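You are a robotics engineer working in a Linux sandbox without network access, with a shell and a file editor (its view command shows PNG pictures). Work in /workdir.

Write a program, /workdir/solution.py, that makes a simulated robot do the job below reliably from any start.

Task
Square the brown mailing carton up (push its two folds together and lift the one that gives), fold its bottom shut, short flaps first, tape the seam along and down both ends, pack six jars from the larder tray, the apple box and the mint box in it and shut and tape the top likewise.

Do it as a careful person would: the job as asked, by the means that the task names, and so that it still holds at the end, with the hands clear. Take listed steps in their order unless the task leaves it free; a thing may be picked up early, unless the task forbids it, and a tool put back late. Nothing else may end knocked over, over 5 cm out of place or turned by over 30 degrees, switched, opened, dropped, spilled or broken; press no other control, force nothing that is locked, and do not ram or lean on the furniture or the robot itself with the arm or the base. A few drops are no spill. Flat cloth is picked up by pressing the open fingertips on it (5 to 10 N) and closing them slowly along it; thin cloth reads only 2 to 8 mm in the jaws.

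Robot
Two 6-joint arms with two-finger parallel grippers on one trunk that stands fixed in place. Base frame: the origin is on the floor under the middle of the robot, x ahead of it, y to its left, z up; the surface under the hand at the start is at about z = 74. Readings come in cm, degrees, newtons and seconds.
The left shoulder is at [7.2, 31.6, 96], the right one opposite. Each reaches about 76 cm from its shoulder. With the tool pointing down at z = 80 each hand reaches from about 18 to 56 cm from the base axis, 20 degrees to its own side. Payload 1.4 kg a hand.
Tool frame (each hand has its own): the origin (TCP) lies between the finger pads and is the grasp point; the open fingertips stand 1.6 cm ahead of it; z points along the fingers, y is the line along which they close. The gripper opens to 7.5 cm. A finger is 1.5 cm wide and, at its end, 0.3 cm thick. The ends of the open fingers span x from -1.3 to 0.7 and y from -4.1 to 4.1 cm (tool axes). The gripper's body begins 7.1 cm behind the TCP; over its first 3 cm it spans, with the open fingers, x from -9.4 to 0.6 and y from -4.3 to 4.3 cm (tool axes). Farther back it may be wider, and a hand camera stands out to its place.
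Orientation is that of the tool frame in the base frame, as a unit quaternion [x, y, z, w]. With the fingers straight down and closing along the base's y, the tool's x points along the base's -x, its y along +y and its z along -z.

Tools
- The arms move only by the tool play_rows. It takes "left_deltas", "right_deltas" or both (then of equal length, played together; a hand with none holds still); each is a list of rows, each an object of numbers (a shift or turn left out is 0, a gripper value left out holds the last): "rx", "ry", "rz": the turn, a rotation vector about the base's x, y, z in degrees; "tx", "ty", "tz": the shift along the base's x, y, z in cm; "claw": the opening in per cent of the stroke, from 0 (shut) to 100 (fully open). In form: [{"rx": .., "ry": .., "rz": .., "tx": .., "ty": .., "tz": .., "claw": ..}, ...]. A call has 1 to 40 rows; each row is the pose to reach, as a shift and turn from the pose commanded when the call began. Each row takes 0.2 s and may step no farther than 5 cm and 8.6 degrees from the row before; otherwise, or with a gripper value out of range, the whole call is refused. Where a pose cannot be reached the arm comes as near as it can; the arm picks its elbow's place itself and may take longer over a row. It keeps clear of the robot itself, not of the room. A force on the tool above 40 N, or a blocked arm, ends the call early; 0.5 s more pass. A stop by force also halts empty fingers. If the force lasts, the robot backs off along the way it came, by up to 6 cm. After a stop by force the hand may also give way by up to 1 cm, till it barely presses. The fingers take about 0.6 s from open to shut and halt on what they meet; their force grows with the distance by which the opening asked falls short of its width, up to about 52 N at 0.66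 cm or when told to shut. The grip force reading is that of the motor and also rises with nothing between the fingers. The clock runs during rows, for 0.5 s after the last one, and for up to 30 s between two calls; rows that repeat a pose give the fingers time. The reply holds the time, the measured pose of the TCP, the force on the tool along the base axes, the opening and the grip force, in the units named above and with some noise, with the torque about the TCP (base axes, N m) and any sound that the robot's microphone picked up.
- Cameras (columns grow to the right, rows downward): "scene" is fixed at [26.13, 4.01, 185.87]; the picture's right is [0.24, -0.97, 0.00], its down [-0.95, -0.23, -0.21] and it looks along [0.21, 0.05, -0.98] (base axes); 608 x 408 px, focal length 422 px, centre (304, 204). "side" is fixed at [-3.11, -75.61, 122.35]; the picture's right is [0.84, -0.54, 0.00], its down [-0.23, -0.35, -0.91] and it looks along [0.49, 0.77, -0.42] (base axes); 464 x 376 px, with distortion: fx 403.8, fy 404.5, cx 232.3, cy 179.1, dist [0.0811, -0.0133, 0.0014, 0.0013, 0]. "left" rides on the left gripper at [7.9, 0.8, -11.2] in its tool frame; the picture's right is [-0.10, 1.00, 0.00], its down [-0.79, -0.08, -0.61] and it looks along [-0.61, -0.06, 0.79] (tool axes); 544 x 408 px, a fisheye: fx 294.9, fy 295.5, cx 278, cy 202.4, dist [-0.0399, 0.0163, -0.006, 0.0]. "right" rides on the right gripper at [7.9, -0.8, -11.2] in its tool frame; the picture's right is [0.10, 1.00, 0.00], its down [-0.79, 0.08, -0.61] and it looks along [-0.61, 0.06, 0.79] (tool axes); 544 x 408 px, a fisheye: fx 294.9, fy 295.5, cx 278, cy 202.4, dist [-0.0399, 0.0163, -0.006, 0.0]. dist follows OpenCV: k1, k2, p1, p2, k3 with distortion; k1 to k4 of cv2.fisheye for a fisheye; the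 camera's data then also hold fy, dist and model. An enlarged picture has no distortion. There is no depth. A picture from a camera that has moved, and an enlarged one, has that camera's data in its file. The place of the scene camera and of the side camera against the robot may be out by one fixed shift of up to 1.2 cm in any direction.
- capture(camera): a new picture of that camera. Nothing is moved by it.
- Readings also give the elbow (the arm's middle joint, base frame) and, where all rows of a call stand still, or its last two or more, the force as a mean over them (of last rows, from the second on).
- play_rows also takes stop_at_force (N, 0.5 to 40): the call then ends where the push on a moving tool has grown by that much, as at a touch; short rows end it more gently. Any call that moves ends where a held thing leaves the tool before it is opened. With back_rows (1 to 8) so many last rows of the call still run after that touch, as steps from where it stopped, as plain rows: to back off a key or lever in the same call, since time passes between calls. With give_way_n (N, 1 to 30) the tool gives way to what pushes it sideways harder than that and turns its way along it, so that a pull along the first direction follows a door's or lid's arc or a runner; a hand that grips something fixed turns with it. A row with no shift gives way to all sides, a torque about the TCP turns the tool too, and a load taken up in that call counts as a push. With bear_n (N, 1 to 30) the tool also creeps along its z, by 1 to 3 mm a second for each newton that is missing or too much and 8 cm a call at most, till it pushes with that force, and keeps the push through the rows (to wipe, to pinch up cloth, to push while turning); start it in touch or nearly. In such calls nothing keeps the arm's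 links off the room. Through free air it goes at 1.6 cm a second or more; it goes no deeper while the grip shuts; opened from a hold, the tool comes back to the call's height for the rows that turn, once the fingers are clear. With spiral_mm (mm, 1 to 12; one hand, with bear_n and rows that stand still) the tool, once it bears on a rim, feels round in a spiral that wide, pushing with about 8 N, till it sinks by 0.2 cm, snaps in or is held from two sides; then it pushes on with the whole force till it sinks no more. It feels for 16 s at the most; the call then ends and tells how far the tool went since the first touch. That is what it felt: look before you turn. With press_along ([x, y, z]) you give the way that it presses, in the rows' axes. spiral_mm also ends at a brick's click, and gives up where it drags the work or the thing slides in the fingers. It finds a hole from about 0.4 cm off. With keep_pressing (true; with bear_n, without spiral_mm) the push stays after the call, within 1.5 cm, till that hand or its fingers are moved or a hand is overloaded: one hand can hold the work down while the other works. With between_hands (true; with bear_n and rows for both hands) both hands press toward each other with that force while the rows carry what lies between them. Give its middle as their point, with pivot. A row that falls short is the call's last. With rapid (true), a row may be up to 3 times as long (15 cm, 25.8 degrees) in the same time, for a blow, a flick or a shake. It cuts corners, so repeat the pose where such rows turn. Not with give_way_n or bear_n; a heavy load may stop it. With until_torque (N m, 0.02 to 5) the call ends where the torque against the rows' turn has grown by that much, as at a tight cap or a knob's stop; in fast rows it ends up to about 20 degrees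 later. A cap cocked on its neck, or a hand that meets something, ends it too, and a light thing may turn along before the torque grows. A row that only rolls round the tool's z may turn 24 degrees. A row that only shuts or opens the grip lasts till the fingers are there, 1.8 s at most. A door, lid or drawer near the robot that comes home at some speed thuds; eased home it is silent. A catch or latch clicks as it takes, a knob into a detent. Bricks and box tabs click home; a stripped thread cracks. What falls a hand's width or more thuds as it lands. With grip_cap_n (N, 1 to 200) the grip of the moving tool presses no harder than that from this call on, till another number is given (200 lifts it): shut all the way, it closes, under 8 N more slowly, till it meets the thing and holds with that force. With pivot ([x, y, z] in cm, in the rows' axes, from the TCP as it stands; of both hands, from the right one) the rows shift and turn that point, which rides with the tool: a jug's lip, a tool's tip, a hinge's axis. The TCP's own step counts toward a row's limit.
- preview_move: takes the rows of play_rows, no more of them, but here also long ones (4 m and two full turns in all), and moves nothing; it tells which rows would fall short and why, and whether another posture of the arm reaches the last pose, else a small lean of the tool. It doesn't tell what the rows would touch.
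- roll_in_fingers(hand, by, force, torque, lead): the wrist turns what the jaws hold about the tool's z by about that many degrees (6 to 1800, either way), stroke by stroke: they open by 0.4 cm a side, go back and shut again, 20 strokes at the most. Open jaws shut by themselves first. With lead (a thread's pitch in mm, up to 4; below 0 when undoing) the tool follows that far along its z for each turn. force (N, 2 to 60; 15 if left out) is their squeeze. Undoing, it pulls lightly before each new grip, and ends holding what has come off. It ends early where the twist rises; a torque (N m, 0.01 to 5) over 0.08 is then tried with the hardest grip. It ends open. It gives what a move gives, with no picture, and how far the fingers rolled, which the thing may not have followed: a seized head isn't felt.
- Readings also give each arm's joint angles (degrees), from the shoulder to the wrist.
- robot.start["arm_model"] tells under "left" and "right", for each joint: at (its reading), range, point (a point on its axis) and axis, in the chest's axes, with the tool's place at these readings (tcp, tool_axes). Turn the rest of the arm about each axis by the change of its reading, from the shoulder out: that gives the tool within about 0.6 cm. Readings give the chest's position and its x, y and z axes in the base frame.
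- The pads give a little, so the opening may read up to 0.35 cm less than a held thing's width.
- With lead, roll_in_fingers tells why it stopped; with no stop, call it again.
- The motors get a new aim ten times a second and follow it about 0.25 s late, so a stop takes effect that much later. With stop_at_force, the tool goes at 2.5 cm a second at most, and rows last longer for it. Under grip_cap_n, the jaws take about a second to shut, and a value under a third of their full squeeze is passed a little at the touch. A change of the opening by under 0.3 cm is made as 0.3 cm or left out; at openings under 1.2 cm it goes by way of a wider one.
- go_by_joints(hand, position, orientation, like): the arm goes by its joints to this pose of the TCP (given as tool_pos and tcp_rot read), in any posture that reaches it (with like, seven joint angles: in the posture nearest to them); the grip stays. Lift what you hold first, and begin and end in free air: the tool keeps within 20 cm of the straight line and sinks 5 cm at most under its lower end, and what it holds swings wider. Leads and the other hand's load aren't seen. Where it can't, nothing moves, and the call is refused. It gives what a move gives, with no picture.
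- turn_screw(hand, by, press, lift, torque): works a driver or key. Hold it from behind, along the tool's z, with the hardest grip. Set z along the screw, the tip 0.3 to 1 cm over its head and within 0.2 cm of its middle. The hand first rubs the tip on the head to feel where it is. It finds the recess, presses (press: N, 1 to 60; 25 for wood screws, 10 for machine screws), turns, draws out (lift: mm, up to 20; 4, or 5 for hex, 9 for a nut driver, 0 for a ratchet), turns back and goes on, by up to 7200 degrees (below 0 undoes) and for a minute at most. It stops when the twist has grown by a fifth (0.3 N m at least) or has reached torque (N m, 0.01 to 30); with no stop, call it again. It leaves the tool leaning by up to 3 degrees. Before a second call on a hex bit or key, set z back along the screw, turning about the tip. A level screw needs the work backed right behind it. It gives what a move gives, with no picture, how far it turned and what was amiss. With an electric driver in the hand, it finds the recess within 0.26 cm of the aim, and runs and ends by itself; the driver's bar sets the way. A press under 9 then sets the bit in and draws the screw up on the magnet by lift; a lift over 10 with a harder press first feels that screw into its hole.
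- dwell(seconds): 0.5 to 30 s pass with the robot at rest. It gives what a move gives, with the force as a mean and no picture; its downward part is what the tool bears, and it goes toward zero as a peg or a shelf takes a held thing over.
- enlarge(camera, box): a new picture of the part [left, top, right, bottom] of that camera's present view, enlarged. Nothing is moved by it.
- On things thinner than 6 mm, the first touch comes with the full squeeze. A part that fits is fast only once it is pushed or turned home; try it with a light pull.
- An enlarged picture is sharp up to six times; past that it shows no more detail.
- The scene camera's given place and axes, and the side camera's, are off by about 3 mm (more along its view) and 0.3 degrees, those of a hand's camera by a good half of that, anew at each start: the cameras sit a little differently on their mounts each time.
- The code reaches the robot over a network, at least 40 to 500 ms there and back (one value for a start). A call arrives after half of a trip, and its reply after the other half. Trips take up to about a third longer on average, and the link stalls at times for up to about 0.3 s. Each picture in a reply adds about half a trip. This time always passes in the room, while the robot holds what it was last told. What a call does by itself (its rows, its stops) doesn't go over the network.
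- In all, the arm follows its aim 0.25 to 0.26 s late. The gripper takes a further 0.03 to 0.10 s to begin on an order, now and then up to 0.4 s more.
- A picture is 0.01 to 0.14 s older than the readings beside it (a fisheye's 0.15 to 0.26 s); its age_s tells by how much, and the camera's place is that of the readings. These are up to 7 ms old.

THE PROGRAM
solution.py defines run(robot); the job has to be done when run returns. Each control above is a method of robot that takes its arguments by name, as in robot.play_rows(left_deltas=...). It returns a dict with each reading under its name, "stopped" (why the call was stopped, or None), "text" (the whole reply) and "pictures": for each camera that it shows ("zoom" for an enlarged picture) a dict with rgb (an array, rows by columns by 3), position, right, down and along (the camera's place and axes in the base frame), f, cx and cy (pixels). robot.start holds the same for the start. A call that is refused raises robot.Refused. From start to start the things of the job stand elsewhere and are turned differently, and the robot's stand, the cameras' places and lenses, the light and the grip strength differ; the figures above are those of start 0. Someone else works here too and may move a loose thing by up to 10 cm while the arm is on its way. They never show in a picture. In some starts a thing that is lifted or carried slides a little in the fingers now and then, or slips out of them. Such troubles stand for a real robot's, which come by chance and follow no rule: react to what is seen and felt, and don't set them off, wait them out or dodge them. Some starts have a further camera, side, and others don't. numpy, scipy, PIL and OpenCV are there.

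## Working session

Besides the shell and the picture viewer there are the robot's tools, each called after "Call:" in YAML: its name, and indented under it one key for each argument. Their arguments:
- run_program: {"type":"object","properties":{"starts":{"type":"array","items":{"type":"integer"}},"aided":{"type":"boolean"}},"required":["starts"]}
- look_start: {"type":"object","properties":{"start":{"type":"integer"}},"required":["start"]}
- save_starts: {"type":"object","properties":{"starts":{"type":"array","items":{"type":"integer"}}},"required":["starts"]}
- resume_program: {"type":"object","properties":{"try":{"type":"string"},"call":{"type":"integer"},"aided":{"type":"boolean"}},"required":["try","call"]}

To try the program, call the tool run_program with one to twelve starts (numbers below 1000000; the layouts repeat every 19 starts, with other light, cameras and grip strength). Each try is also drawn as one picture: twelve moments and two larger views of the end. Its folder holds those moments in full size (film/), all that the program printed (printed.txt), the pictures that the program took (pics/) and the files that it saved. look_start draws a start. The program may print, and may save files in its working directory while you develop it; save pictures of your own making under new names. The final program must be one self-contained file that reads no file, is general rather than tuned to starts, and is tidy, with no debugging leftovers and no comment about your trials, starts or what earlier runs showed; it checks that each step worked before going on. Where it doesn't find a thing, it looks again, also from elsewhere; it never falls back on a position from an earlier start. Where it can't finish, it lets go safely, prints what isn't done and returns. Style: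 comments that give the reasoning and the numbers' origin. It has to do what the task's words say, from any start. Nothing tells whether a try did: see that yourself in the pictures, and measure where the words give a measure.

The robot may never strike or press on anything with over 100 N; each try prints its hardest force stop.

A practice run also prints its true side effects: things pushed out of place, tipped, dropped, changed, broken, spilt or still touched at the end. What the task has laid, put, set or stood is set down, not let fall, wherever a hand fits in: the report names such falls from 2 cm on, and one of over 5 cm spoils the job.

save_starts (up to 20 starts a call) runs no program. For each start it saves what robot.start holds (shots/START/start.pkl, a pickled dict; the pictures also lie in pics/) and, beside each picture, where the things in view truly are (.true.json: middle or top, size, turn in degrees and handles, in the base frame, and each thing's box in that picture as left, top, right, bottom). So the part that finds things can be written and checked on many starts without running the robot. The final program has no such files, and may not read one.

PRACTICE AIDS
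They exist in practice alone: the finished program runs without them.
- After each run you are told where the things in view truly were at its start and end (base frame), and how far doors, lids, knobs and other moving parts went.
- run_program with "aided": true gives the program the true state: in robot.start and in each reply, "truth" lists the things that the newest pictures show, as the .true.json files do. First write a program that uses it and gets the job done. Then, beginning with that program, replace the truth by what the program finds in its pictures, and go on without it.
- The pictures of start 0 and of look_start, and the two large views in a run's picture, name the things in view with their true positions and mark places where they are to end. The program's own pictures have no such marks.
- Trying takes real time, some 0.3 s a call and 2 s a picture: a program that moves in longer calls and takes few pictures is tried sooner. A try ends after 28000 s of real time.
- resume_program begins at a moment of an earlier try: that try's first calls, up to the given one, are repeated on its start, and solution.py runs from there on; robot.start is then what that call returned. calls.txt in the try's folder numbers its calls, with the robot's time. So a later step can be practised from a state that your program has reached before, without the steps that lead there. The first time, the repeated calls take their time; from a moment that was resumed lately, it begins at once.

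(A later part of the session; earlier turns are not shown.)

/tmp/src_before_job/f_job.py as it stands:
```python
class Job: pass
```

```bash
cd /workdir && cat src/e_world.py && sed -n 1,330p src/f_job.py
```

```text
# ------------------------------------------------------- things and their holds

BOXES = {"apple box": "red", "mint box": "green"}
HOVER = 7.0       # the height over a grip from which a thing is looked at, and to which it is lifted


def tip_at(point, R, tip=TIP):
    """The tool pose with these axes that puts a point of the fingers at a place."""
    return Pose(point - R @ tip, R)


def claw_for(gap):
    return 100 * min(gap, STROKE) / STROKE


class Thing:
    """A loose thing: where it is, its shape as balls, its weight (N) and where that acts, and its width in the jaws."""

    def __init__(self, name, pose, balls, weight, middle, width):
        self.name, self.pose, self.balls, self.weight, self.middle, self.width = name, pose, balls, weight, middle, width
        self.squeeze = 12 if name in BOXES else 200      # light card is spoilt by a hard grip
        self.lift = 14 if name == "gun" else HOVER       # the gun's nose may droop in the fingers

    def carried(self, grip):
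        """The room that it needs in the tool's frame; for the gun, that includes 30 degrees of droop."""
        drooped = [placed(Pose().turned(EY, 30, grip.p), self.balls[::2])] * (self.name == "gun")
        return placed(grip.inv(), np.vstack([self.balls] + drooped))

    def jaws(self, grip):
        """Its width between the fingers in this grip."""
        return BOX[0] if self.name in BOXES and abs(grip.R[0, 1]) > 0.7 else self.width

    def distance(self, balls):
        return Balls(placed(self.pose, self.balls)).distance(balls)


def ring(middle, radius, n, size):
    return np.array([[*(middle + radius * level(360 * k / n)), size] for k in range(n)])


JAR_BALLS = np.vstack([ring(vec(0, 0, z), JAR_RADIUS - 0.8, 8, 0.8) for z in (-0.8, -5.8)] + [chain((0, 0, -2.5), (0, 0, -4.1), JAR_RADIUS)])
BOX_BALLS = np.column_stack([brick(BOX * (-0.5, -0.5, -1) + 0.7, BOX * (0.5, 0.5, 0) - 0.7), np.full(27, 0.85)])
GUN_BALLS = np.vstack([ring(HUB + z * EZ, 4.0, 14, 1.35) for z in (-1.5, 1.3)] + [
    chain((-12, 0, 0), (0, 0, 0), 1.3), chain(ROLLER - 1.7 * EZ, ROLLER + 1.7 * EZ, ROLLER_RADIUS),
    chain((15.5, 0, -2), (15.5, 0, 2), 0.9), chain((16, -3, -2.2), (1, -2, -2.2), 0.7),
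    chain((15.5, 0, -2.2), (9, 2, -2.2), 0.7), chain((-0.6, 0, -2.2), (-0.6, 3.4, -2.2), 0.7)])

# The carton's frame lies under its middle, z toward the flaps that are worked on, x toward the left arm.
# The flaps are named by the way they face; FIRST and SECOND are the long ones in the order of folding.
NEAR, FAR, FIRST, SECOND = range(4)
FACING = (EX, -EX, -EY, EY)
HALF_LONG, HALF_WIDE, HINGE_TO_EDGE = (LONG + CARD) / 2, (WIDE + CARD) / 2, 7.6
# Height of the long flaps' hinges with the carton on its open flaps, and on its shut bottom; the short ones' lie 0.4 lower.
ON_FLAPS, ON_BOTTOM, FLOOR = 17.2, 9.8, 0.75


def flap_frame(flap, height, angle):
    """At the middle of a flap's hinge: x out of its outer face, z toward its free edge. Upright is 0 degrees, shut 90."""
    out, short = FACING[flap], flap in (NEAR, FAR)
    along = np.cross(EZ, out)
    hinge = out * (HALF_LONG if short else HALF_WIDE) + (height - 0.4 * short) * EZ
    return Pose(hinge, np.column_stack([out, along, EZ])).turned(along, -angle)


def on_flap(flap, height, angle, radius, shift=0.0):
    return flap_frame(flap, height, angle)(CARD / 2, 0, radius) + shift


class Carton:
    """The squared carton."""

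    def __init__(self, pose, height, angles=(0, 0, 0, 0)):
        self.pose, self.height, self.angles = pose, height, list(angles)

    def panels(self):
        """The four walls and the four flaps, each as its frame (see flap_frame), half width and length."""
        halves = (HALF_WIDE, HALF_WIDE, HALF_LONG, HALF_LONG)
        walls = [(flap_frame(k, self.height, 180), halves[k], self.height - 0.4) for k in range(4)]
        flaps = [(flap_frame(k, self.height, a), (7.2, LONG / 2)[k >= FIRST], HINGE_TO_EDGE) for k, a in enumerate(self.angles)]
        return [(self.pose @ frame, half, length) for frame, half, length in walls + flaps]

    def distance(self, balls):
        return min(Block(frame @ Pose((0, 0, length / 2)), (CARD, 2 * half, length)).distance(balls) for frame, half, length in self.panels())


def flat_block(flat):
    return Block(flat @ Pose((0, 0, 0.55)), (FLAT_WIDE, FLAT_LONG, 1.1))


# Squaring, in the flat carton's frame. The lower long wall stays on the bench; the short wall to its right swings up.
LEFT_STOP, RIGHT_LIFT = vec(-0.3, -0.3, 1.6), vec(-0.3, -STROKE / 2, 1.6)
SWING_Y = FLAT_LONG / 2 - LONG


def drag(side, rise=0.0):
    """Shut fingertips on top of the flat carton; leaning, they reach further."""
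    return tip_at(vec(-2, 11 * hand_sign(side), 1.0 + rise), down(0, 20, -30 * hand_sign(side)))


def left_stop(apart=0.0, rise=0.0):
    """The shut left fingers stand on the bench at the left fold, leaning out so that the wall can rise past them."""
    return tip_at(vec(-2, FLAT_LONG / 2 + apart, 0.33 + rise), rot(EX, -30) @ down(), LEFT_STOP)


def right_lift(angle, apart=0.0, rise=0.0):
    """The outer right finger's inner face on the right fold, with the short wall raised to this angle."""
    fold = vec(-2, SWING_Y, 0.23 + rise) + rot(EX, -angle) @ vec(0, -WIDE, 0) - apart * EY
    return tip_at(fold, rot(EX, 14 + angle / 6) @ down(), RIGHT_LIFT)


def right_straddle(angle, lean=12, drop=1.45):
    """The right hand astride the upper right corner: one finger beside the short wall, the other on top of the carton."""
    a = math.radians(angle)
    corner = vec(-2, SWING_Y - WIDE * math.cos(a), 0.7 + WIDE * math.sin(a))
    point = corner + vec(0, drop / math.tan(a) - CARD / math.sin(a), -drop)
    return tip_at(point, rot(EY, -22) @ rot(EX, lean) @ down(), RIGHT_LIFT)


def lying_pose(flat):
    """The squared carton as it lies where the flat one was, its bottom flaps toward the robot."""
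    return flat @ Pose((FLAT_WIDE / 2, SWING_Y + LONG / 2, WIDE / 2 + CARD), np.column_stack([EY, -EZ, -EX]))


SLANTS = (42, 36, 48, 30, 54)


def flap_hold(height, slant, bend):
    """The left hand on the upper long flap. It comes in at a slant and bends the flap out, as a level wrist is out of reach."""
    hold = Pose((0.5, -HALF_WIDE, height + 5.9), tool_axes(rot(EY, slant) @ -EZ, EX))
    return hold.turned(EX, bend, vec(0, -HALF_WIDE, height))


def raising(lying, standing, height, slant):
    """The left hand's way from the lying carton to the standing one, which keeps 2 cm above the bench."""
    tall = height + HINGE_TO_EDGE
    middle, hull = vec(0, 0, tall / 2), brick((-11, -7.85, 0), (11, 7.85, tall))
    turn, path = heading(standing.R[:, 0]) - heading(lying.R[:, 0]), []
    for t in np.linspace(0, 1, 13):
        R = rot(EZ, t * turn) @ lying.R @ rot(EX, 90 * t)
        pose = tip_at((1 - t) * lying(middle) + t * standing(middle), R, middle)
        path.append(pose.shifted((TABLE + 2 * min(1, 8 * t) - pose(hull)[:, 2].min()) * EZ) @ flap_hold(height, slant, 18 - 8 * t))
    return path


# Folding, in the carton's frame. The empty carton weighs 1 N and a flap resists with 3 to 4 N, so every
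# push on a flap has to point mostly downward, or the carton slides or tips.
TIP_EDGE = vec(0.3, 0, 1.6)
FORK_X = {FIRST: 8.2, SECOND: 6.5}


def short_fold(flap, height, angle):
    """The nearly level backs of the shut right fingers on a short flap's edge; late in the fold, their tips on its face."""
    R = rot(EX, -14 if flap == FAR else -8) @ down(heading(-FACING[flap]), -30)
    up_the_back = np.interp(angle, [0, 45, 65, 75], [3, 2.4, 2, 0])
    point = on_flap(flap, height, angle, np.interp(angle, [65, 75], [HINGE_TO_EDGE, 5.6]), -0.5 * EY)
    return tip_at(point, R, vec(-0.5, 0, 1.6) + up_the_back * vec(-0.69, 0, -0.72))


def bar(height, rise):
    """The right hand laid on its back: fingertips and heel, 11 cm apart, hold both short flaps down."""
    return tip_at(vec(5.8, 2.8, height - 0.22 + rise), rot(EX, -2 * max(rise - 2, 0)) @ down(180, -35), vec(-0.5, 0, 1.6))


def fork(flap, height, angle, wider=0.0):
    """The left hand astride a long flap, and its opening. The outer pad bears on the edge, where it does not slip,
    and the inner fingertip keeps it there; then the hand stands up and opens, so that both tips end on the lid."""
    out = FACING[flap]
    axis = np.cross(out, EZ)
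    if flap == FIRST:
        gap = np.interp(angle, [0, 10, 20, 30, 40, 52, 62, 72, 82, 90], [3.1, 2.25, 1.65, 1.2, 0.8, 0.8, 1.7, 2.6, 3.1, 3.3])
    else:
        gap = np.interp(angle, [0, 20, 40, 52, 62, 72, 90], [3.6, 2.6, 2.0, 2.0, 3.4, 4.8, 4.8])
    roll = np.interp(angle, [0, 52, 62, 72, 82, 90], [50, 50, 44, 22, 8, 0])
    R = rot(axis, roll) @ down(180, 58)
    depth = np.interp(angle, [0, 40, 60, 80], [1.8, 1.6, 1.6, 1.9])
    point = on_flap(flap, height, angle, HINGE_TO_EDGE, FORK_X[flap] * EX) - depth * rot(axis, max(angle, roll)) @ EZ
    return tip_at(point, R, vec(0.5, np.sign(out @ R[:, 1]) * (gap + wider) / 2, 1.6)), gap + wider


def pin(height):
    """The shut right fingers on the first long flap."""
    return tip_at(on_flap(FIRST, height, 90, 5.8, -2 * EX), down(-90, 18), TIP_EDGE)


def corner_holds(height):
    """The left fingers on the lid's near corner. The hand leans far out, so that the forearm passes beside the gun's handle;
    the fingers stay side by side, since the edge of one that lies flat on the lid digs into it."""
    return [tip_at(vec(9.3, -6.3, height + 0.25), rot(level(90 + toward), -lean) @ down(toward + roll), TIP_EDGE)
            for lean, toward, roll in ((55, 140, 30), (60, 140, 15), (64, 130, 15))]


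# The gun can be reached where it lies only with the camera toward the handle's end, and can tape only with it over the roll.
CARRY_GRIPS = [Pose((-3.4, 0, z), down(0, lean)) for z in (-0.7, 0.2) for lean in (25, 12, 38, 50)]
TAPE_GRIP = Pose((-1.6, 0, -0.7), down(180))
# The roller's way round the near corner (x, height over the lid, the gun's pitch), clear of the corner itself.
ROUND_CORNER = ((10.3, 1.5, 38), (12.2, 1.5, 44), (13.1, 0.6, 48), (13.1, -1.3, 50))


def gun_at(height, x, z, pitch, y=0.0):
    """The gun in the carton's frame, by its roller's place over the lid; at no pitch it hangs straight down."""
    R = rot(EY, pitch) @ np.column_stack([-EZ, -EX, EY])
    return tip_at(vec(x, y, height + 0.25 + z), R, ROLLER)


# Where the standing carton's end walls are pinched to lay it down: level with its weight, and 4 cm beside it.
PINCH = vec(0, 4, 10.8)
PINCH_TIPS = dict(left=vec(-0.5, 0, 1.6), right=vec(0.6, 0, 1.6))
PINCH_LYING = PINCH[1] + HALF_WIDE + CARD / 2       # its height when the carton lies
PINCH_CLEAR = 17.5                                  # and when the carton's farthest corner swings 1.5 cm over the bench


def pinch(side, axis, apart=0.0):
    """One corner of a shut hand's tips on an end wall, so that the carton can swing round the axis frame's x."""
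    R = down(160, 60) @ rot(EZ, -90) if side == "left" else down(-40, 55) @ rot(EZ, 65)
    return axis @ tip_at((HALF_LONG + CARD / 2 + apart) * hand_sign(side) * EX, R, PINCH_TIPS[side])


def beside_pinch(side, axis):
    pose = pinch(side, axis, 2)
    return pose.shifted(3 * EZ - 5 * pose.R[:, 2])


def laid_down(spot):
    """The taped carton as it lies with its pinched places over this spot, its open flaps toward the robot."""
    return spot @ Pose((0, PINCH[2] - ON_BOTTOM - HINGE_TO_EDGE, HALF_WIDE + CARD / 2), np.column_stack([EX, -EZ, EY]))


# Places in the carton for six jars and then the boxes: x, y, the hand's heading, its lean toward the camera, and the offset
# at which it comes down. They are the outcome of a numerical search for the widest gap, 0.9 cm, that hand and load keep
# on their way down from the flaps and from what is packed before.
Slot = collections.namedtuple("Slot", "x y yaw lean dx dy")
SLOTS = [Slot(*s) for s in (
    (4.3, 4.7, 279, 2, -0.8, -1.2), (7.9, 0.3, 169, 3, -0.6, -0.7), (4.3, -4.4, 133, 10, -1.5, 0.7), (0.9, -0.1, 186, 0, -1.5, 0),
    (-2.0, -4.7, 90, 3, -2.9, 0.9), (-1.5, 4.7, 274, 3, -2.9, -0.9), (-7.7, -2.6, 363, 23, 0.5, 2.0), (-7.2, 4.0, 309, 5, 0.2, -0.6))]


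def top_grip(yaw, lean):
    """The pads on the upper 1.8 cm of a jar or box."""
    return tip_at(vec(0, 0, -0.7), down(yaw, -lean), vec(-0.3, 0, 0.5))


def slot_pose(slot, tall):
    return Pose((slot.x, slot.y, FLOOR + tall), rot(EZ, slot.yaw))


# ------------------------------------------------------------------ planning

def best(candidates, margins, enough=2.0):
    """The first candidate with enough margin everywhere, or else the one whose least margin is greatest; and that margin."""
    found, most = None, -np.inf
    for candidate in candidates:
        least = np.inf
        for margin in margins(candidate):
            least = min(least, margin)
            if least <= most:
                break
        else:
            found, most = candidate, least
            if most >= enough:
                break
    return found, most


def places(xs, ys, yaws, near):
    """Poses on a grid at the height of a given one, the nearest to it first."""
    poses = [(x, y, yaw) for x in xs for y in ys for yaw in yaws]
    poses.sort(key=lambda p: math.hypot(p[0] - near.p[0], p[1] - near.p[1], wrap(p[2] - heading(near.R[:, 0])) / 4))
    return (place(*p, near.p[2]) for p in poses)


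class Work:
    """The room that a stage of the job takes, in the carton's frame: holds (side, pose, claw), loose shapes, and the
    points that need the bench under them."""

    def __init__(self, holds, shapes, feet):
        self.holds, self.shapes, self.feet = holds, shapes, feet

    def at(self, frame):
        return Work([(s, frame @ p, c) for s, p, c in self.holds], [placed(frame, b) for b in self.shapes], frame(self.feet))


def squaring_work():
    holds = [("left", left_stop(1.2), 0), ("right", right_lift(2, 1.2), 100)] + [("right", right_lift(a), 100) for a in (50, 90)]
    holds += [("right", right_straddle(a), 100) for a in (92, 132)] + [(s, drag(s), 0) for s in SIDES]
    wall = lattice((-FLAT_WIDE / 2, -WIDE, 0), (FLAT_WIDE / 2, 0, 0))
    shapes = [lattice((-FLAT_WIDE / 2, -FLAT_LONG / 2, 0.5), (FLAT_WIDE / 2, FLAT_LONG / 2, 0.5)),
              placed(Pose((0, FLAT_LONG / 2, 0), rot(EX, -135)), wall)]
    return Work(holds, shapes, brick((-6, -FLAT_LONG / 2, 0), (6, FLAT_LONG / 2, 0)))


def raising_work(lying, standing, height, slant):
    path = raising(lying, standing, height, slant)
    poses = [path[0].shifted(-5 * path[0].R[:, 2]), *path[::2], standing @ flap_hold(height, slant, 0)]
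    return Work([("left", p, 60) for p in poses], [], [])


def sealing_work(height):
    guns = [gun_at(height, *p) for p in ((-16, -5, -10), (-10, 1.7, 0), (8, 1.2, 25), (12.55, -5, 50), (12.55, -5, 26))]
    holds = [("right", short_fold(f, height, a), 0) for f in (NEAR, FAR) for a in (0, 45, 105)]
    holds += [("left", fork(f, height, a)[0], 60) for f in (FIRST, SECOND) for a in (0, 52, 90)]
    holds += [("right", bar(height, 0), 0), ("right", bar(height, 6), 0), ("right", pin(height), 0)]
    holds += [("right", g @ TAPE_GRIP, 30) for g in guns]
    if height == ON_FLAPS:
        holds += pinch_holds(Pose(PINCH))
    else:
        for k, slot in enumerate(SLOTS):
            hold = slot_pose(slot, JAR_HEIGHT if k < 6 else BOX[2]) @ top_grip(0, slot.lean)
            holds += [("left" if k < 6 else "right", hold.shifted(rise * EZ), 75) for rise in (0, 6)]
    body = lattice((-11.4, -7.9, 0), (11.4, 7.9, height + FLAP), 2.5)
    return Work(holds, [body] + [placed(g, GUN_BALLS) for g in guns], brick((-7, -3.5, 0), (7, 3.5, 0)) * (1.25 if height == ON_FLAPS else 1))


def pinch_holds(axis):
    raised = Pose((*axis.p[:2], PINCH_CLEAR))
    return [(s, p, 0) for s in SIDES for p in (pinch(s, axis), pinch(s, raised), beside_pinch(s, axis))]


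def laying_work():
    """In the frame of the spot over which the carton is laid down."""
    return Work(pinch_holds(Pose((0, 0, PINCH_LYING))), [lattice((-11.4, -9, 0), (11.4, 15, 18), 2.5)], brick((-8, -6, 0), (8, 3, 0)))


# ------------------------------------------------------------------- the job

PARK = {s: Pose((14, 56 * hand_sign(s), 98), down(60 * hand_sign(s))) for s in SIDES}
READY = {s: Pose((27, 42 * hand_sign(s), 100), down(20 * hand_sign(s), 15)) for s in SIDES}


GUN_START = (-19, -2, -15)


class Strip:
    """One strip of tape: up the far end, along the seam and down the near end, where tilting the gun back cuts it.

    The tape takes from 3 N on, and is heard coming off the roll. A push would make the roller jump at the corners,
    so it is lifted round them.
    """
    END = HALF_LONG + CARD / 2 + ROLLER_RADIUS

    def __init__(self, rig, carton):
        self.rig, self.frame, self.height = rig, carton.pose, carton.height
        self.stop, self.fix, self.harder = (*GUN_START, 0, 0), np.zeros(3), 1.0
        rig.right.contact, rig.right.held, rig.heard = TAPE_GRIP.inv()(ROLLER), placed(TAPE_GRIP.inv(), GUN_BALLS), ""

    def miss(self):
        """From the roller to where it should be."""
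        arm = self.rig.right
        return vec(self.stop[0], 0, self.stop[1] + self.height + 0.25) - self.frame.inv()(arm.at(arm.contact))

    def go(self, *stops, step=0.8):
        """Each stop: the roller's x and height over the lid, the gun's pitch, and the push along x and z. Tells what was heard."""
        rows, before = [], len(self.rig.heard)
        for goal in stops:
            change = np.abs(np.subtract(goal, self.stop))
            n = math.ceil(max(math.hypot(*change[:2]) / step, change[2] / 4, change[3:].max() / 2, 0.1))
            for x, z, pitch, along, up in np.linspace(self.stop, goal, n + 1)[1:]:
                gun = self.frame @ gun_at(self.height, x, z, pitch).shifted(self.fix)
                rows.append((gun @ TAPE_GRIP, 0, self.harder * self.frame.R @ vec(along, 0, up)))
            self.stop = goal
        self.rig.play(dict(right=rows + rows[-1:]))
        Bench.note(self, "roller", self.stop[:2], self.miss())
        return self.rig.heard[before:]

    def settle(self, keep):
        """Friction leaves the roller, 18 cm from the fingers, up to a centimetre off: aim that much further."""
        for _ in range(3):
            if np.abs(self.miss()).max() < 0.45:
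                break
            self.fix += 0.8 * self.miss()
            self.go(self.stop)
        self.fix *= keep

    def lay(self, *stops):
        """Rolls on under pressure; where no tape comes off, goes over it again harder. Tells whether the strip goes on."""
        back = self.stop
        for _ in range(3):
            heard = self.go(*stops)
            if "snap" in self.rig.heard or np.abs(self.miss()).max() > 2:
                break
            if "rip" in heard:
                return True
            self.harder += 0.2
            self.go(back)
        return False

    def begin(self):
        end = self.END
        self.go((-end - 1, -5, -10, 0, 0), step=1.5)
        self.settle(EY)
        if not self.lay((-end, -5, -10, 6.5, 0), (-end, -4.4, -9, 6.5, 0.7)):
            return False
        self.go((-end, -0.9, -3, 6.5, 0.7))
        self.go((-12.7, -0.7, -3, 0.5, 0), (-12.7, 1, -1, 0.5, 0), (-11.8, 1.7, 0, 0, 0), (-10.2, 1.7, 0, 0, 0))
        self.settle(EX + EY)
        self.go((-10.2, 1.2, 0, 0, -8))
        self.fix[0] = 0
        return self.lay((-3, 1.2, 5, 0.5, -8))

    def end(self):
        end = self.END
        if not (self.lay((4, 1.2, 12, 0.5, -8)) and self.lay((8, 1.2, 25, 0.5, -8), (10.1, 1.2, 36, 0.3, -7.5))):
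            return False
        # On the lid the roller reads 0.35 cm low; any more or less is an error of height that holds for the corner too.
        self.frame = self.frame.shifted(np.clip(0.35 - self.miss()[2], -0.7, 0.7) * EZ)
        self.go(*[(*stop, 0, 0) for stop in ROUND_CORNER])
        self.settle(EY + EZ)
        self.harder = 1.0
        self.go((end, -1.3, 50, -6, 0))
        self.fix[2] = 0
        return self.lay((end, -5.1, 50, -6, -0.5)) and any("snap" in self.go((end, -5.1, pitch, -5, 0)) for pitch in (42, 34, 26))

    def let_up(self):
        """Takes the roller off the carton, wherever the strip has ended."""
        x, z, pitch = self.stop[:3]
        if z < 0:
            self.go((math.copysign(13.2, x), z, pitch, 0, 0), (math.copysign(16, x), z, min(pitch, 30), 0, 0))
        else:
            self.go((x, z + 0.5, pitch, 0, 0), (x, z + 6, min(pitch, 30), 0, 0))

    def leave(self):
        self.go((self.stop[0], 6, self.stop[2], 0, 0), (-6, 8, 0, 0, 0), step=2)


class Bench:
    """What stands on the bench, and the handling of single things."""

    def __init__(self, robot):
        self.rig = Rig(robot)
        self.things = self.rig.obstacles
        self.in_hand = {}

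    def map(self):
        bench = map_bench(self.rig)
        middle = bench.seen & (np.abs(bench.points[..., 1]) < 45) & (np.abs(bench.points[..., 0] - 55) < 20)
        bench.wood = self.rig.wood["scene"] = wood_tint(bench.rgb[middle])
        return bench

    def survey(self):
        rig = self.rig
        rig.move(**PARK, step=4.5, turn=8.2)
        bench = self.map()
        inside = np.abs(find_flat_carton(bench)[0].inv()(bench.points))
        calibrate(rig, bench, bench.seen & ((inside[..., 0] > FLAT_WIDE / 2 + 3) | (inside[..., 1] > FLAT_LONG / 2 + 3)))
        self.corner = vec(*find_bench_edges(bench))
        # The instruction card stands at the back of the bench, 52 cm or more behind its edge.
        self.things["card"] = Block(Pose((self.corner[0] + 57, 0, TABLE)), (10, 200, 70))
        for _ in range(3):
            rig.move(**PARK, step=4.5, turn=8.2)
            missing = self.take_stock(self.map())
            if not missing:
                return
        raise Failed("cannot find " + ", ".join(missing))

    def support(self, points):
        """How far these points are inside the bench's front edge and right end."""
        return np.min(np.atleast_2d(points)[:, :2] - self.corner)

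    def take_stock(self, bench):
        """Finds the things of the job on a map of the bench; tells which are missing."""
        def on_bench(poses):
            return [p for p in poses if self.support(p.p) > 0 and p.p[0] < self.corner[0] + 50 and p.p[1] < self.corner[1] + 112]

        middle = self.corner + (25, 56)
        self.flat, _ = find_flat_carton(bench)
        self.things["carton"] = flat_block(self.flat)
        gun, jars = find_gun(bench, middle, 56), on_bench(find_jars(bench, middle, 56))[:6]
        if gun is None or len(jars) < 6:
            return ["the tape gun"] * (gun is None) + ["six jars"] * (len(jars) < 6)
        self.things["gun"] = Thing("gun", gun, GUN_BALLS, 3.7, vec(4, 1.5, 0), 2.2)
        for k, pose in enumerate(jars):
            self.things["jar %d" % k] = Thing("jar %d" % k, pose, JAR_BALLS, 1.5, vec(0, 0, -3.3), 2 * JAR_RADIUS)
        low, high = (f([p.p for p in jars], axis=0) for f in (np.min, np.max))
        self.things["tray"] = Block(Pose((*(low + high)[:2] / 2, TABLE + 0.7)), (*(high - low)[:2] + 10, 1.4))
        for name, colour in BOXES.items():
            found = on_bench(find_boxes(bench, colour, middle, 56, gun=gun))
            if not found:
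                return ["the " + name]
            self.things[name] = Thing(name, found[0], BOX_BALLS, 0.5, vec(0, 0, -3.6), BOX[1])
        return []

    def margins(self, work, ignore=()):
        """One by one: the support, the room to the joint limits (4 degrees count as 1 cm), and the distance to other things."""
        arms = self.rig.arms
        if len(work.feet):
            yield self.support(work.feet)
        for side, pose, _ in work.holds:
            yield arms[side].room(pose) / 4
        others = [thing for name, thing in self.things.items() if name not in ignore]
        for balls in itertools.chain(work.shapes, (arms[s].shape(p, c) for s, p, c in work.holds)):
            yield min(thing.distance(balls) for thing in others)

    def search(self, thing, view, half):
        """Where a view shows a thing of this kind within half cm of its last place, not counting its known fellows."""
        middle = thing.pose.p
        if thing.name == "gun":
            found = [p for p in [find_gun(view, thing.pose(HUB), half)] if p]
        elif thing.name in BOXES:
            gun = self.things.get("gun")
            found = find_boxes(view, BOXES[thing.name], middle, half, gun=gun and gun.pose)
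            found = [p.turned(EZ, 180) if p.gap(thing.pose)[1] > 90 else p for p in found]
        else:
            fellows = [t.pose for name, t in self.things.items() if name.startswith("jar") and t is not thing]
            found = find_jars(view, middle, half, middle[2] - JAR_HEIGHT - TABLE)
            found = [Pose(p.p, thing.pose.R) for p in found if all(p.gap(f)[0] > 3 for f in fellows)]
        return min(found, key=lambda p: p.gap(thing.pose)[0], default=None)

    def refind(self, thing, side=None):
        """Looks where a thing is now: from the hand over it, else from above with the hands out of the way."""
        rig = self.rig
        found = self.search(thing, rig.look(side), 6) if side else None
        for attempt in range(3):
            if found is None:
                if side or attempt:
                    for s in SIDES:
                        if not rig.arms[s].push.any():
                            rig.travel(s, (PARK if attempt else READY)[s])
                found = self.search(thing, rig.close_up(thing.pose.p, 22 + 8 * attempt), 16 + 8 * attempt)
        if found is None:
            raise Failed("cannot find the " + thing.name)
        moved, thing.pose = thing.pose.gap(found), found
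        return moved[0] + moved[1] / 8

    def reach(self, side, thing, grip, pose=None, ignore=()):
        """The margins for taking a thing by a grip, or for setting it down so at another place."""
        hold = (pose or thing.pose) @ grip
        holds = [(side, hold.shifted(rise * EZ), claw_for(thing.jaws(grip) + 2.5)) for rise in (0, thing.lift)]
        return self.margins(Work(holds, [], []), (thing.name, "tray", "bench", *ignore))

    def take(self, side, thing, grips):
        """Lifts a thing by the first grip that is handy, and tells which that was; None if there is none."""
        rig, arm, misses = self.rig, self.rig.arms[side], 0
        for _ in range(8):
            grip, margin = best(grips, lambda g: self.reach(side, thing, g), 1.0)
            if margin < 0.4:
                return None
            width = thing.jaws(grip)
            claw = claw_for(width + 3)
            rig.travel(side, (thing.pose @ grip).shifted(HOVER * EZ), claw)
            if self.refind(thing, side) > 1.2:
                continue
            hold = thing.pose @ grip
            rig.move(**{side: [hold.shifted(3.5 * EZ)]}, step=2)
            if not rig.move(**{side: hold}, step=1, hold=1, stop_at_force=18):
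                rig.move(**{side: hold}, claw=0, hold=2, grip_cap_n=thing.squeeze)
                if abs(arm.gap - width) < 0.6:
                    arm.carry(thing.carried(grip), grip.inv()(thing.middle), thing.weight)
                    rig.move(**{side: hold.shifted(thing.lift * EZ)}, step=2)
                    if abs(arm.gap - width) < 0.6:
                        self.in_hand[side] = self.things.pop(thing.name), grip
                        return grip
                    arm.carry()
            rig.move(**{side: arm.aim}, claw=claw, hold=1, grip_cap_n=200)
            rig.move(**{side: hold.shifted(HOVER * EZ)}, step=2)
            misses += 1
            if misses == 3:
                break
        raise Failed("cannot get hold of the " + thing.name)

    def lower(self, side, hold):
        """Sinks a held thing to just over its place; tells whether it got there, or nearly so if it hangs lower than it did."""
        stopped = self.rig.move(**{side: hold.shifted(0.8 * EZ)}, step=1.5, stop_at_force=14)
        return not stopped or self.rig.arms[side].at.p[2] - hold.p[2] < (3.5 if self.in_hand[side][0].name == "gun" else 2)

    def let_go(self, side, pose, opening=2.0):
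        """Stands the held thing down from just over its place, opens the fingers and lifts them off it."""
        rig, arm = self.rig, self.rig.arms[side]
        thing, grip = self.in_hand[side]
        hold = pose @ grip
        arm.carry()
        # Heights are known to 0.35 cm; the arm yields by that much at about 6 N.
        hold = Pose((*hold.p[:2], max(hold.p[2] - 0.3, arm.aim.p[2] - (0.2 if arm.adrift else 1.1))), hold.R)
        rig.move(**{side: hold}, step=0.5, hold=1)
        rig.move(**{side: arm.aim}, claw=claw_for(thing.jaws(grip) + opening), hold=2, grip_cap_n=200)
```

```bash
cd /workdir && sed -n 330,815p src/f_job.py
```

```text
        rig.move(**{side: arm.aim}, claw=claw_for(thing.jaws(grip) + opening), hold=2, grip_cap_n=200)
        thing.pose = pose
        self.things[thing.name] = self.in_hand.pop(side)[0]
        rig.move(**{side: hold.shifted(3 * EZ)}, step=2)

    def put(self, side, pose):
        thing, grip = self.in_hand[side]
        hold, self.rig.arms[side].held = pose @ grip, thing.carried(grip)
        self.rig.travel(side, hold.shifted(thing.lift * EZ))
        self.slid(side)
        if not self.lower(side, hold):
            raise Failed("something is in the way of the " + thing.name)
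        self.let_go(side, pose)
        self.rig.move(**{side: hold.shifted(HOVER * EZ)})


class Job(Bench):
    def plan(self):
        """Chooses where the carton is squared, taped and packed, and where the gun waits meanwhile."""
        gun, carton = self.things["gun"], ("carton", "bench")
        squaring, bottom, laying, top = squaring_work(), sealing_work(ON_FLAPS), laying_work(), sealing_work(ON_BOTTOM)

        def sealing_place(work, height, near):
            def margins(frame):
                if height == ON_BOTTOM:     # the packed carton has to leave the gun's own place free
                    yield gun.distance(placed(frame, work.shapes[0]))
                yield from self.margins(work.at(frame), carton + ("gun",))
                yield self.corner_hold(frame, height, ("gun",))[1]
            return best(places(np.arange(34, 49), np.arange(-14, 9), range(110, 139, 4), near), margins)

        self.standing, a = sealing_place(bottom, ON_FLAPS, place(42, -7, 126))
        self.upright, b = sealing_place(top, ON_BOTTOM, place(40, -2, 122))

        def lane_margins(flat):
            yield from self.margins(squaring.at(flat), carton + ("gun",))
            yield self.slant_for(lying_pose(flat), self.standing, ON_FLAPS, ("gun",))[1]

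        def spot_margins(spot):
            yield from self.margins(laying.at(spot), carton + ("gun",))
            yield self.slant_for(laid_down(spot), self.upright, ON_BOTTOM, ("gun",))[1]

        self.lane, c = best(places(np.arange(40, 53, 1.5), np.arange(-24, 9, 1.5), range(-15, 16, 5), self.flat), lane_margins)
        self.spot, d = best(places(np.arange(38, 53, 2), np.arange(-14, 5, 2), range(100, 126, 5), place(42, -6, 115)), spot_margins)
        taken = [squaring.at(self.lane), bottom.at(self.standing), laying.at(self.spot), top.at(self.upright),
                 Work([], [placed(self.flat, squaring.shapes[0])], [])]
        balls = np.vstack([b for w in taken for b in w.shapes[:2] + [self.rig.arms[s].shape(p, k) for s, p, k in w.holds]])
        self.taken = Balls(balls[balls[:, 2] - balls[:, 3] < TABLE + 9])
        self.note("margins", a, b, c, d)
        if min(a, b, c, d) < 0:
            raise Failed("there is no room on the bench to work in")

    def slant_for(self, lying, standing, height, ignore=()):
        """The slant at which the left hand can best raise the carton, and its margin."""
        return best(SLANTS, lambda s: self.margins(raising_work(lying, standing, height, s), ("carton", "bench", *ignore)))

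    def corner_hold(self, frame, height, ignore=()):
        """The left hand's hold that keeps farthest from the gun on its way round the near end, and its margin."""
        guns = [frame @ gun_at(height, *s) for s in ((8, 1.2, 25), *ROUND_CORNER, (12.55, -5, 50), (12.55, -5, 36))]
        swept = Balls(np.vstack([b for g in guns for b in (
            placed(g, GUN_BALLS), placed(g @ TAPE_GRIP, hand_shape(2.2)), arm_shape("right", g @ TAPE_GRIP))]))

        def margins(hold):
            yield swept.distance(arm_shape("left", hold)) - 1.8     # the handle's end sways by that much
            yield swept.distance(placed(hold, hand_shape(0.0))) - 0.5
            yield from self.margins(Work([("left", hold, 0)], [], []), ("carton", *ignore))

        return best([frame @ hold for hold in corner_holds(height)], margins)

    def gun_park(self, grip):
        """A place where the gun is out of the way and can be taken both by this grip and by the one for taping."""
        gun = self.in_hand["right"][0]

        def margins(pose):
            yield self.support(pose(np.array([HUB, ROLLER, (-1, 0, 0)]))) - 1
            for g in (TAPE_GRIP, grip):
                yield from self.reach("right", gun, g, pose)
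            yield from self.margins(Work([], [placed(pose, GUN_BALLS)], []), ("bench",))
            yield self.taken.distance(placed(pose, GUN_BALLS))

        return best(places(np.arange(16, 55, 2), np.arange(-66, -10, 2), range(-180, 180, 10), place(35, -46, 60, TABLE + GUN_Z)), margins)

    def clear_gun(self):
        gun = self.things["gun"]
        grip = self.take("right", gun, CARRY_GRIPS)
        if grip is None:
            raise Failed("the tape gun is out of reach")
        self.gun_home, self.carry_grip = gun.pose, grip
        self.parking, margin = self.gun_park(grip)
        self.note("gun park", margin)
        self.put("right", self.parking)

    def return_gun(self):
        gun = self.things["gun"]
        if self.take("right", gun, [self.carry_grip]) is None:
            raise Failed("the tape gun is out of reach")
        self.put("right", self.gun_home)
        self.rig.travel("right", READY["right"])
        if self.refind(gun) > 3:
            raise Failed("the tape gun is not back in its place")

    # ---- squaring

    def hover_flat(self, poses, claws):
        """Brings the hands to poses in the flat carton's frame, following it if it is moved meanwhile."""
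        for _ in range(4):
            for side in SIDES:
                self.rig.travel(side, self.flat @ poses[side], claws[side])
            before = self.flat
            self.see_flat()
            if before.gap(self.flat)[0] < 1.5 and before.gap(self.flat)[1] < 5:
                return
        raise Failed("the flat carton does not lie still")

    def slide(self):
        """Drags the flat carton under the fingertips to where there is room at both folds."""
        rig = self.rig
        for arm in rig.arms.values():
            arm.contact = TIP
        for _ in range(4):
            distance, angle = self.flat.gap(self.lane)
            if distance < 1.3 and angle < 3.5:
                return
            self.hover_flat({s: drag(s, 3) for s in SIDES}, dict(left=0, right=0))
            rig.move(**{s: self.flat @ drag(s, 0.8) for s in SIDES}, step=1)
            rise = rig.feel({s: self.flat @ drag(s) for s in SIDES})
            start, goal = ({s: frame @ drag(s, rise.get(s, -0.5)) for s in SIDES} for frame in (self.flat, self.lane))
            # Pressed with 3 N, the carton and the joints' friction take some 4 N a hand to move.
            pull = {s: 4 * unit(goal[s].p - start[s].p) * min(1, start[s].gap(goal[s])[0] / 2) - 3 * EZ for s in SIDES}
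            rig.move(**start, push=-3 * EZ, rows=2)
            rig.move(**goal, push=pull, step=1.2, turn=3)
            rig.move(**goal, push=-3 * EZ)
            rig.move(**{s: p.shifted(4 * EZ) for s, p in goal.items()}, push=0)
            self.flat = self.lane
            self.see_flat()
        if self.flat.gap(self.lane)[0] > 3:
            raise Failed("the flat carton cannot be slid clear")

    def square(self):
        """Pushes the folds together and lifts the right one, whose short wall lies underneath and so can swing up."""
        rig, left, right = self.rig, self.rig.left, self.rig.right
        left.contact, right.contact = LEFT_STOP, RIGHT_LIFT
        rise = dict(left=0, right=0)

        def hands(angle, apart=0.0, up=0.0):
            return dict(left=self.flat @ left_stop(apart, rise["left"] + up), right=self.flat @ right_lift(angle, apart, rise["right"] + up))

        def press(angle, force, **how):
            poses = hands(angle)
            way = unit(poses["left"](LEFT_STOP) - poses["right"](RIGHT_LIFT))
            rig.move(**poses, push=dict(left=-force * way, right=force * way), rows=3, **how)
            return np.linalg.norm(left.at(LEFT_STOP) - right.at(RIGHT_LIFT))

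        for force in (13, 18, 24):
            self.slide()
            left.contact, right.contact = LEFT_STOP, RIGHT_LIFT
            self.hover_flat(dict(left=left_stop(1.2, 3.5), right=right_lift(2, 1.2, 3.5)), dict(left=0, right=100))
            rig.move(**hands(2, 1.2, 0.6), step=1.5)
            touch = hands(2, 1.2)
            found = rig.feel(dict(left=touch["left"], right=touch["right"].shifted(-0.75 * EZ)))
            rise.update(found)
            rig.move(**hands(2, 1.2), push=0)
            rig.move(**hands(2), step=0.4)
            span = press(2, 6, step=0.5, hold=1)
            press(10, 6, step=0.5)
            press(10, force, step=0.5, hold=1)
            press(16, force - 2, step=0.8)
            # At 28 degrees the folds are 1.1 cm nearer to each other; a carton that only tilts keeps its length.
            shrunk = span - press(28, force - 5, step=0.8)
            self.note("shrunk", rise, span, shrunk)
            if shrunk > 0.6:
                break
            press(2, 3, step=0.8)
            rig.move(**hands(2, 1.2), push=0)
            rig.move(**hands(2, 1.2, 3.5))
            rise.update(left=0, right=0)
            self.see_flat()
        else:
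            raise Failed("the carton's folds do not give")
        for angle, force in ((38, 6), (50, 4), (70, 3), (90, 2)):
            press(angle, force, step=0.8)
        self.see_tube(90)

        # The creases spring back by some 43 degrees, so the walls are folded that far past square and held a while.
        def astride(angle, **how):
            return self.flat @ right_straddle(angle, **how).shifted(rise["right"] * EZ)

        axes = self.flat.R
        rig.move(right=[astride(90, lean=29, drop=1.0), astride(92)], step=0.8, turn=4)
        rig.move(right=astride(92), push=axes @ vec(0, 2, -7), rows=3)
        rig.move(left=left.aim.shifted(axes @ vec(0, 3, 3)), push=0)
        rig.travel("left", READY["left"])
        rig.move(right=[astride(a) for a in np.arange(96, 133, 4)], push=axes @ vec(0, 1, -6), step=1)
        rig.call("dwell", seconds=8)
        rig.move(right=[astride(115)] + [astride(a).shifted(axes @ vec(0, -1, 1)) for a in (100, 85)], push=0, step=0.8)
        rig.move(right=right.aim.shifted(axes @ vec(-3, -4, 4)))
        self.things["carton"] = Carton(lying_pose(self.flat), ON_FLAPS)
        rig.travel("right", READY["right"])
        if abs(self.see_tube(92) - 90) > 12:
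            raise Failed("the carton does not stay square")

    def stand(self, goal):
        """Takes the lying carton by the upper one of the flaps that face the robot and stands it up, these flaps on top."""
        rig, arm, height = self.rig, self.rig.left, self.carton.height
        arm.contact = TIP
        for _ in range(3):
            slant, _ = self.slant_for(self.carton.pose, goal, height)
            hold = flap_hold(height, slant, 18)
            self.hover("left", hold.shifted(-5 * hold.R[:, 2]), 100)
            lying = self.carton.pose
            grip = lying @ hold
            rig.move(left=grip, step=1.5)
            rig.move(left=grip, claw=0, hold=4, grip_cap_n=20)
            if 0.1 < arm.gap < 1:
                break
            rig.move(left=grip, claw=100, hold=2)
            rig.move(left=grip.shifted(-5 * grip.R[:, 2]))
        else:
            raise Failed("cannot get hold of the carton's flap")
        rig.move(left=raising(lying, goal, height, slant), step=1.5, turn=5)
        end = goal @ flap_hold(height, slant, 0)
        rig.move(left=end, step=0.5, turn=3)
        rig.move(left=end, claw=50, hold=2, grip_cap_n=200)
        rig.move(left=end.shifted(-5 * end.R[:, 2]))
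        self.carton.pose = goal
        rig.travel("left", READY["left"])
        self.see_carton()

    # ---- folding

    @property
    def carton(self):
        return self.things["carton"]

    def hover(self, side, pose, claw):
        """Brings a hand to a pose in the carton's frame, following the carton if it has shifted."""
        for _ in range(4):
            before = self.carton.pose
            self.rig.travel(side, before @ pose, claw)
            self.see_carton()
            if before.gap(self.carton.pose)[0] < 1.5 and before.gap(self.carton.pose)[1] < 6:
                return
        raise Failed("the carton does not stand still")

    def fold_short(self, flap):
        """Folds a short flap past level, after which it rests at about 60 degrees."""
        rig, height, out = self.rig, self.carton.height, FACING[flap]
        rig.right.contact = vec(-2, 0, 0)
        for _ in range(3):
            begin = max(self.carton.angles[flap], 0)
            if begin > 45:
                return
            self.hover("right", short_fold(flap, height, begin).shifted(2.5 * EZ), 0)
            frame = self.carton.pose
            rig.move(right=frame @ short_fold(flap, height, begin).shifted(0.6 * EZ))
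            rows = [(frame @ short_fold(flap, height, a), 0,
                     -frame.R @ (np.interp(a, [0, 30, 90], [1.5, 3.2, 4]) * EZ + np.interp(a, [0, 30, 90], [0.5, 0.9, 0]) * out))
                    for a in np.linspace(begin, 105, 19)]
            rig.play(dict(right=rows + rows[-1:] * 8), slides=True)
            back = [short_fold(flap, height, a) for a in (85, 65)] + [short_fold(flap, height, 60).shifted(4.5 * EZ)]
            rig.move(right=[frame @ p for p in back], push=0, step=1.5)
            self.carton.angles[flap] = 60
            self.see_carton()
        if self.carton.angles[flap] <= 45:
            raise Failed("a short flap does not fold")

    def fork_rows(self, flap, angles):
        """The left hand's rows for a long flap. The jaws only follow changes of 0.3 cm or more."""
        rows, gap = [], STROKE * self.rig.left.claw / 100
        for angle in angles:
            pose, wanted = fork(flap, self.carton.height, angle)
            rows.append((self.carton.pose @ pose, claw_for(gap), -np.interp(angle, [10, 25, 50, 65], [6, 5.1, 5.1, 6]) * EZ))
            gap = wanted if abs(wanted - gap) > 0.33 else gap
        return rows + [(rows[-1][0], claw_for(gap), rows[-1][2])] * 2

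    def start_long(self, flap):
        """Sets the left hand astride a long flap and folds it a little over half way."""
        rig, arm, height = self.rig, self.rig.left, self.carton.height
        wide, opening = fork(flap, height, 0, 4.5 - fork(flap, height, 0)[1])
        self.hover("left", wide.shifted(5.6 * EZ), claw_for(opening))
        rig.move(left=self.carton.pose @ wide.shifted(0.7 * EZ), step=1.2)
        pose, opening = fork(flap, height, 0)
        outer = np.sign(FACING[flap] @ pose.R[:, 1])
        arm.contact = vec(0.5, 1.5 * outer, 0)
        rig.move(left=self.carton.pose @ pose, claw=claw_for(opening), push=-4 * EZ, rows=3, hold=1)
        arm.contact = vec(0.5, outer, 0.5)
        rig.play(dict(left=self.fork_rows(flap, np.linspace(0, 52, 12))), slides=True)
        self.carton.angles[flap] = 52

    def fold(self):
        """Shuts the four flaps, the short ones first, and leaves the left hand holding the long ones down."""
        rig, left, right, height = self.rig, self.rig.left, self.rig.right, self.carton.height
        for flap in (FAR, NEAR):
            self.fold_short(flap)

        # A long flap jams on a short one that is not level, so the right hand bars both till the first lies over them.
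        right.contact = vec(-5, 0, -1.55)
        rig.move(right=self.carton.pose @ bar(height, 5.5), claw=0)
        rig.move(right=self.carton.pose @ bar(height, -0.5), push=-5 * EZ, step=0.8)
        self.carton.angles[:2] = 95, 95
        self.start_long(FIRST)
        self.see_carton()
        if self.carton.angles[FIRST] < 35:
            raise Failed("the first long flap does not fold")
        rises = (-0.5, -0.5, 0.5, 3, 5.5, 6, 6, 6, 6, 6, 6)
        rig.play(dict(left=self.fork_rows(FIRST, (52, 55, 57, 58, 62, 68, 75, 82, 90)),
                      right=[(self.carton.pose @ bar(height, r), 0, -5 * EZ * (r < 0)) for r in rises]), slides=True)
        self.carton.angles[:3] = 90, 90, 90
        right.contact = TIP_EDGE
        rig.move(right=self.carton.pose @ Pose((-3, 0, height + 8), down(-90, 24)))
        self.see_carton()
        if self.carton.angles[FIRST] < 70:
            raise Failed("the first long flap does not shut")

        # Pinning that flap with 14 N also holds the carton against the push on the second.
        rig.move(right=self.carton.pose @ pin(height).shifted(1.5 * EZ), step=2)
        rig.move(right=self.carton.pose @ pin(height), push=-14 * EZ, step=0.5)
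        rig.move(left=left.aim.shifted(self.carton.pose.R @ vec(1, 0, 2.5)), push=0, step=1)
        rig.move(left=left.aim.shifted(self.carton.pose.R @ vec(9, 0, 4)))
        self.start_long(SECOND)
        self.see_carton()
        rig.play(dict(left=self.fork_rows(SECOND, np.linspace(52, 90, 9))), slides=True)
        left.contact = TIP_EDGE
        rig.move(left=left.aim, push=-20 * EZ, rows=3)
        rig.move(right=self.carton.pose @ pin(height).shifted(4 * EZ), push=0, step=1.2)
        self.carton.angles[SECOND] = 90
        right.contact = TIP

    # ---- taping

    def press_long(self):
        """Both long flaps, which rest over half shut, are pressed level by the left hand's two fingertips."""
        rig, height = self.rig, self.carton.height
        pose, gap = fork(SECOND, height, 90, 1.5)
        rig.left.contact = TIP_EDGE
        self.hover("left", pose.shifted(7.5 * EZ), claw_for(gap))
        rig.move(left=self.carton.pose @ pose, push=-7 * EZ, step=0.8)
        rig.move(left=rig.left.aim, push=-20 * EZ, rows=3)
        self.carton.angles = [90] * 4

    def fetch_gun(self):
        """Brings the gun to the carton's far end, hanging as it should."""
        for _ in range(4):
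            if self.take("right", self.things["gun"], [TAPE_GRIP]) is None:
                raise Failed("the tape gun is out of reach")
            self.hover("right", gun_at(self.carton.height, *GUN_START) @ TAPE_GRIP, 0)
            if not self.slid("right"):
                return
            self.put("right", self.parking)
        raise Failed("the tape gun keeps sliding in the fingers")

    def tape(self):
        """With the left hand on the shut flaps: lays strips of tape till one is whole."""
        rig = self.rig
        for attempt in range(3):
            if attempt:
                self.press_long()
            self.fetch_gun()
            if min(self.carton.angles) < 80:
                raise Failed("the flaps are not shut")
            strip = Strip(rig, self.carton)
            whole = strip.begin()
            if whole:
                # The tape now holds the flaps; the left hand makes way and holds the carton by its corner.
                corner, _ = self.corner_hold(self.carton.pose, self.carton.height)
                rig.move(left=rig.left.aim.shifted(2.5 * EZ), push=0, step=1)
                rig.move(left=corner.shifted(2 * EZ), claw=0)
                rig.move(left=corner, step=0.7)
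                rig.move(left=corner, push=-15 * EZ, rows=3)
                whole = strip.end()
            strip.let_up()
            rig.move(left=rig.left.aim.shifted(2.5 * EZ), push=0, step=1)
            rig.move(left=rig.left.aim.shifted(4 * EZ - 3 * rig.left.aim.R[:, 2]), step=1.5)
            rig.travel("left", READY["left"])
            strip.leave()
            rig.right.contact = rig.left.contact = TIP
            self.put("right", self.parking)
            self.see_carton()
            self.note("strip", whole, strip.harder)
            if whole and min(self.carton.angles) > 80:
                return
        raise Failed("the tape does not hold the flaps")

    # ---- turning over

    def lay_down(self):
        """A fingertip on each end wall, to one side of the carton's weight: lifted, it swings onto its side by itself."""
        rig = self.rig
        for side in SIDES:
            rig.arms[side].contact = PINCH_TIPS[side]
            self.hover(side, beside_pinch(side, Pose(PINCH)), 0)

        def hands(*axes, apart=0.0):
            return {s: [pinch(s, axis, apart) for axis in axes] for s in SIDES}

        def squeeze(axis):
            return {s: -7 * hand_sign(s) * axis.R[:, 0] for s in SIDES}

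        first = self.carton.pose @ Pose(PINCH)
        rig.move(**hands(first, apart=1.5))
        rig.move(**hands(first), step=0.6)
        rig.move(**hands(first), push=squeeze(first), rows=4, hold=1)
        rig.move(**hands(first.shifted((PINCH_CLEAR - PINCH[2]) * EZ)), step=1)
        # If it hangs short of level, the flaps' edge lands first: the hands go forward as they sink, so that it need not slide.
        high, *sinking, last = (self.spot @ Pose((0, y, z)) for y, z in ((3, PINCH_CLEAR), (3, 15.5), (-1, 12.8), (0, PINCH_LYING - 0.2)))
        rig.move(**hands(high), push=squeeze(high), step=1.2, turn=3, hold=3)
        rig.move(**hands(*sinking, last), step=0.8)
        rig.move(**hands(last, apart=0.3), push=0, rows=3)
        rig.move(**hands(last, apart=2))
        rig.move(**{s: beside_pinch(s, last) for s in SIDES})
        self.things["carton"] = Carton(laid_down(self.spot), ON_BOTTOM)
        for side in SIDES:
            rig.arms[side].contact = TIP
            rig.travel(side, READY[side])
        self.see_carton()

    # ---- packing

    def bring_nearer(self, side, thing, final):
        """A far thing can only be reached with the hand leaning: it is set down nearer, where the final grips reach it."""
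        round_ = thing.name not in BOXES
        grips = [top_grip(yaw, -lean) for lean in range(0, 71, 10) for yaw in range(0, 360, 15 if round_ else 90)]
        grip = self.take(side, thing, grips)
        if grip is None:
            raise Failed("the %s is out of reach" % thing.name)

        def margins(pose):
            tray = self.things["tray"]
            on_tray = np.min(tray.half[:2] - np.abs(tray.pose.inv()(pose.p)[:2])) - 2.5
            yield on_tray if round_ else self.support(pose.p) - 4
            yield from self.reach(side, thing, grip, pose)
            yield from self.margins(Work([], [placed(pose, thing.balls)], []), ("bench", "tray") if round_ else ("bench",))
            yield best(final, lambda g: self.reach(side, thing, g, pose))[1]

        x, y, _ = thing.pose.p
        pose, margin = best(places(np.arange(24, x, 2), np.arange(y - 24, y + 25, 2), range(0, 360, 30), thing.pose), margins, 1.5)
        self.note("nearer", pose.p, margin)
        self.put(side, pose)

    def pack_one(self, side, choice, slot):
        rig, arm, jar = self.rig, self.rig.arms[side], choice[0].name not in BOXES
        grips = [top_grip(yaw, slot.lean) for yaw in (sorted(range(-180, 180, 15), key=abs) if jar else (0, 180))]
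        for _ in range(3):
            choice = sorted(choice, key=lambda t: t.pose.p[0])
            thing, margin = best(choice, lambda t: [best(grips, lambda g: self.reach(side, t, g), 1.0)[1]], 0.8)
            grip = self.take(side, thing, grips) if margin > 0.4 else None
            if grip:
                break
            self.bring_nearer(side, choice[0], grips)
        else:
            raise Failed("the %s is out of reach" % thing.name)
        tall = JAR_HEIGHT if jar else BOX[2]
        hold = slot_pose(slot, tall) @ top_grip(0, slot.lean)
        self.see_carton()
        # The way in: half way to the middle and 1.5 cm over the flaps' edges, tilted if the arm needs it; then over its place.
        over = self.carton.pose @ hold.shifted(vec(-slot.x / 2, -slot.y / 2, ON_BOTTOM + HINGE_TO_EDGE + 1.5 - FLOOR))
        entry = eased(side, over, over(0, 0, tall))
        rig.travel(side, entry)
        self.slid(side)
        # Should it land on a rim, it is tried a little to the middle, to the empty end, and to either side.
        for shift in ((0, 0), -0.6 * unit((slot.x, slot.y)), (-0.7, 0), (-0.3, 0.7), (-0.3, -0.7), (0.6, 0)):
            frame = self.carton.pose
            way_down = frame @ hold.shifted(vec(slot.dx + shift[0], slot.dy + shift[1], 0))
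            above = way_down.shifted(7.8 * EZ)
            above = eased(side, above, above(0, 0, tall), 3)
            rig.move(**{side: above}, step=2, turn=5, hold=1)
            if arm.adrift:
                arm.catch_up()
            if self.lower(side, way_down):
                break
            self.note("blocked", frame.inv()(arm.at.p) - hold.p)
            rig.move(**{side: arm.aim.shifted(1.5 * EZ)})
            self.see_carton()
        else:
            raise Failed("the %s does not go into the carton" % thing.name)
        hold = frame @ hold
        rig.move(**{side: Pose((*hold.p[:2], arm.aim.p[2]), hold.R)}, step=0.7)
        self.let_go(side, hold @ grip.inv(), 0.5)
        rig.move(**{side: [above, entry]}, step=2.5)
        del self.things[thing.name]

    def pack(self):
        for slot in SLOTS[:6]:
            self.pack_one("left", [t for name, t in self.things.items() if name.startswith("jar")], slot)
        self.rig.travel("left", READY["left"])
        for name, slot in zip(BOXES, SLOTS[6:]):
            self.pack_one("right", [self.things[name]], slot)
```

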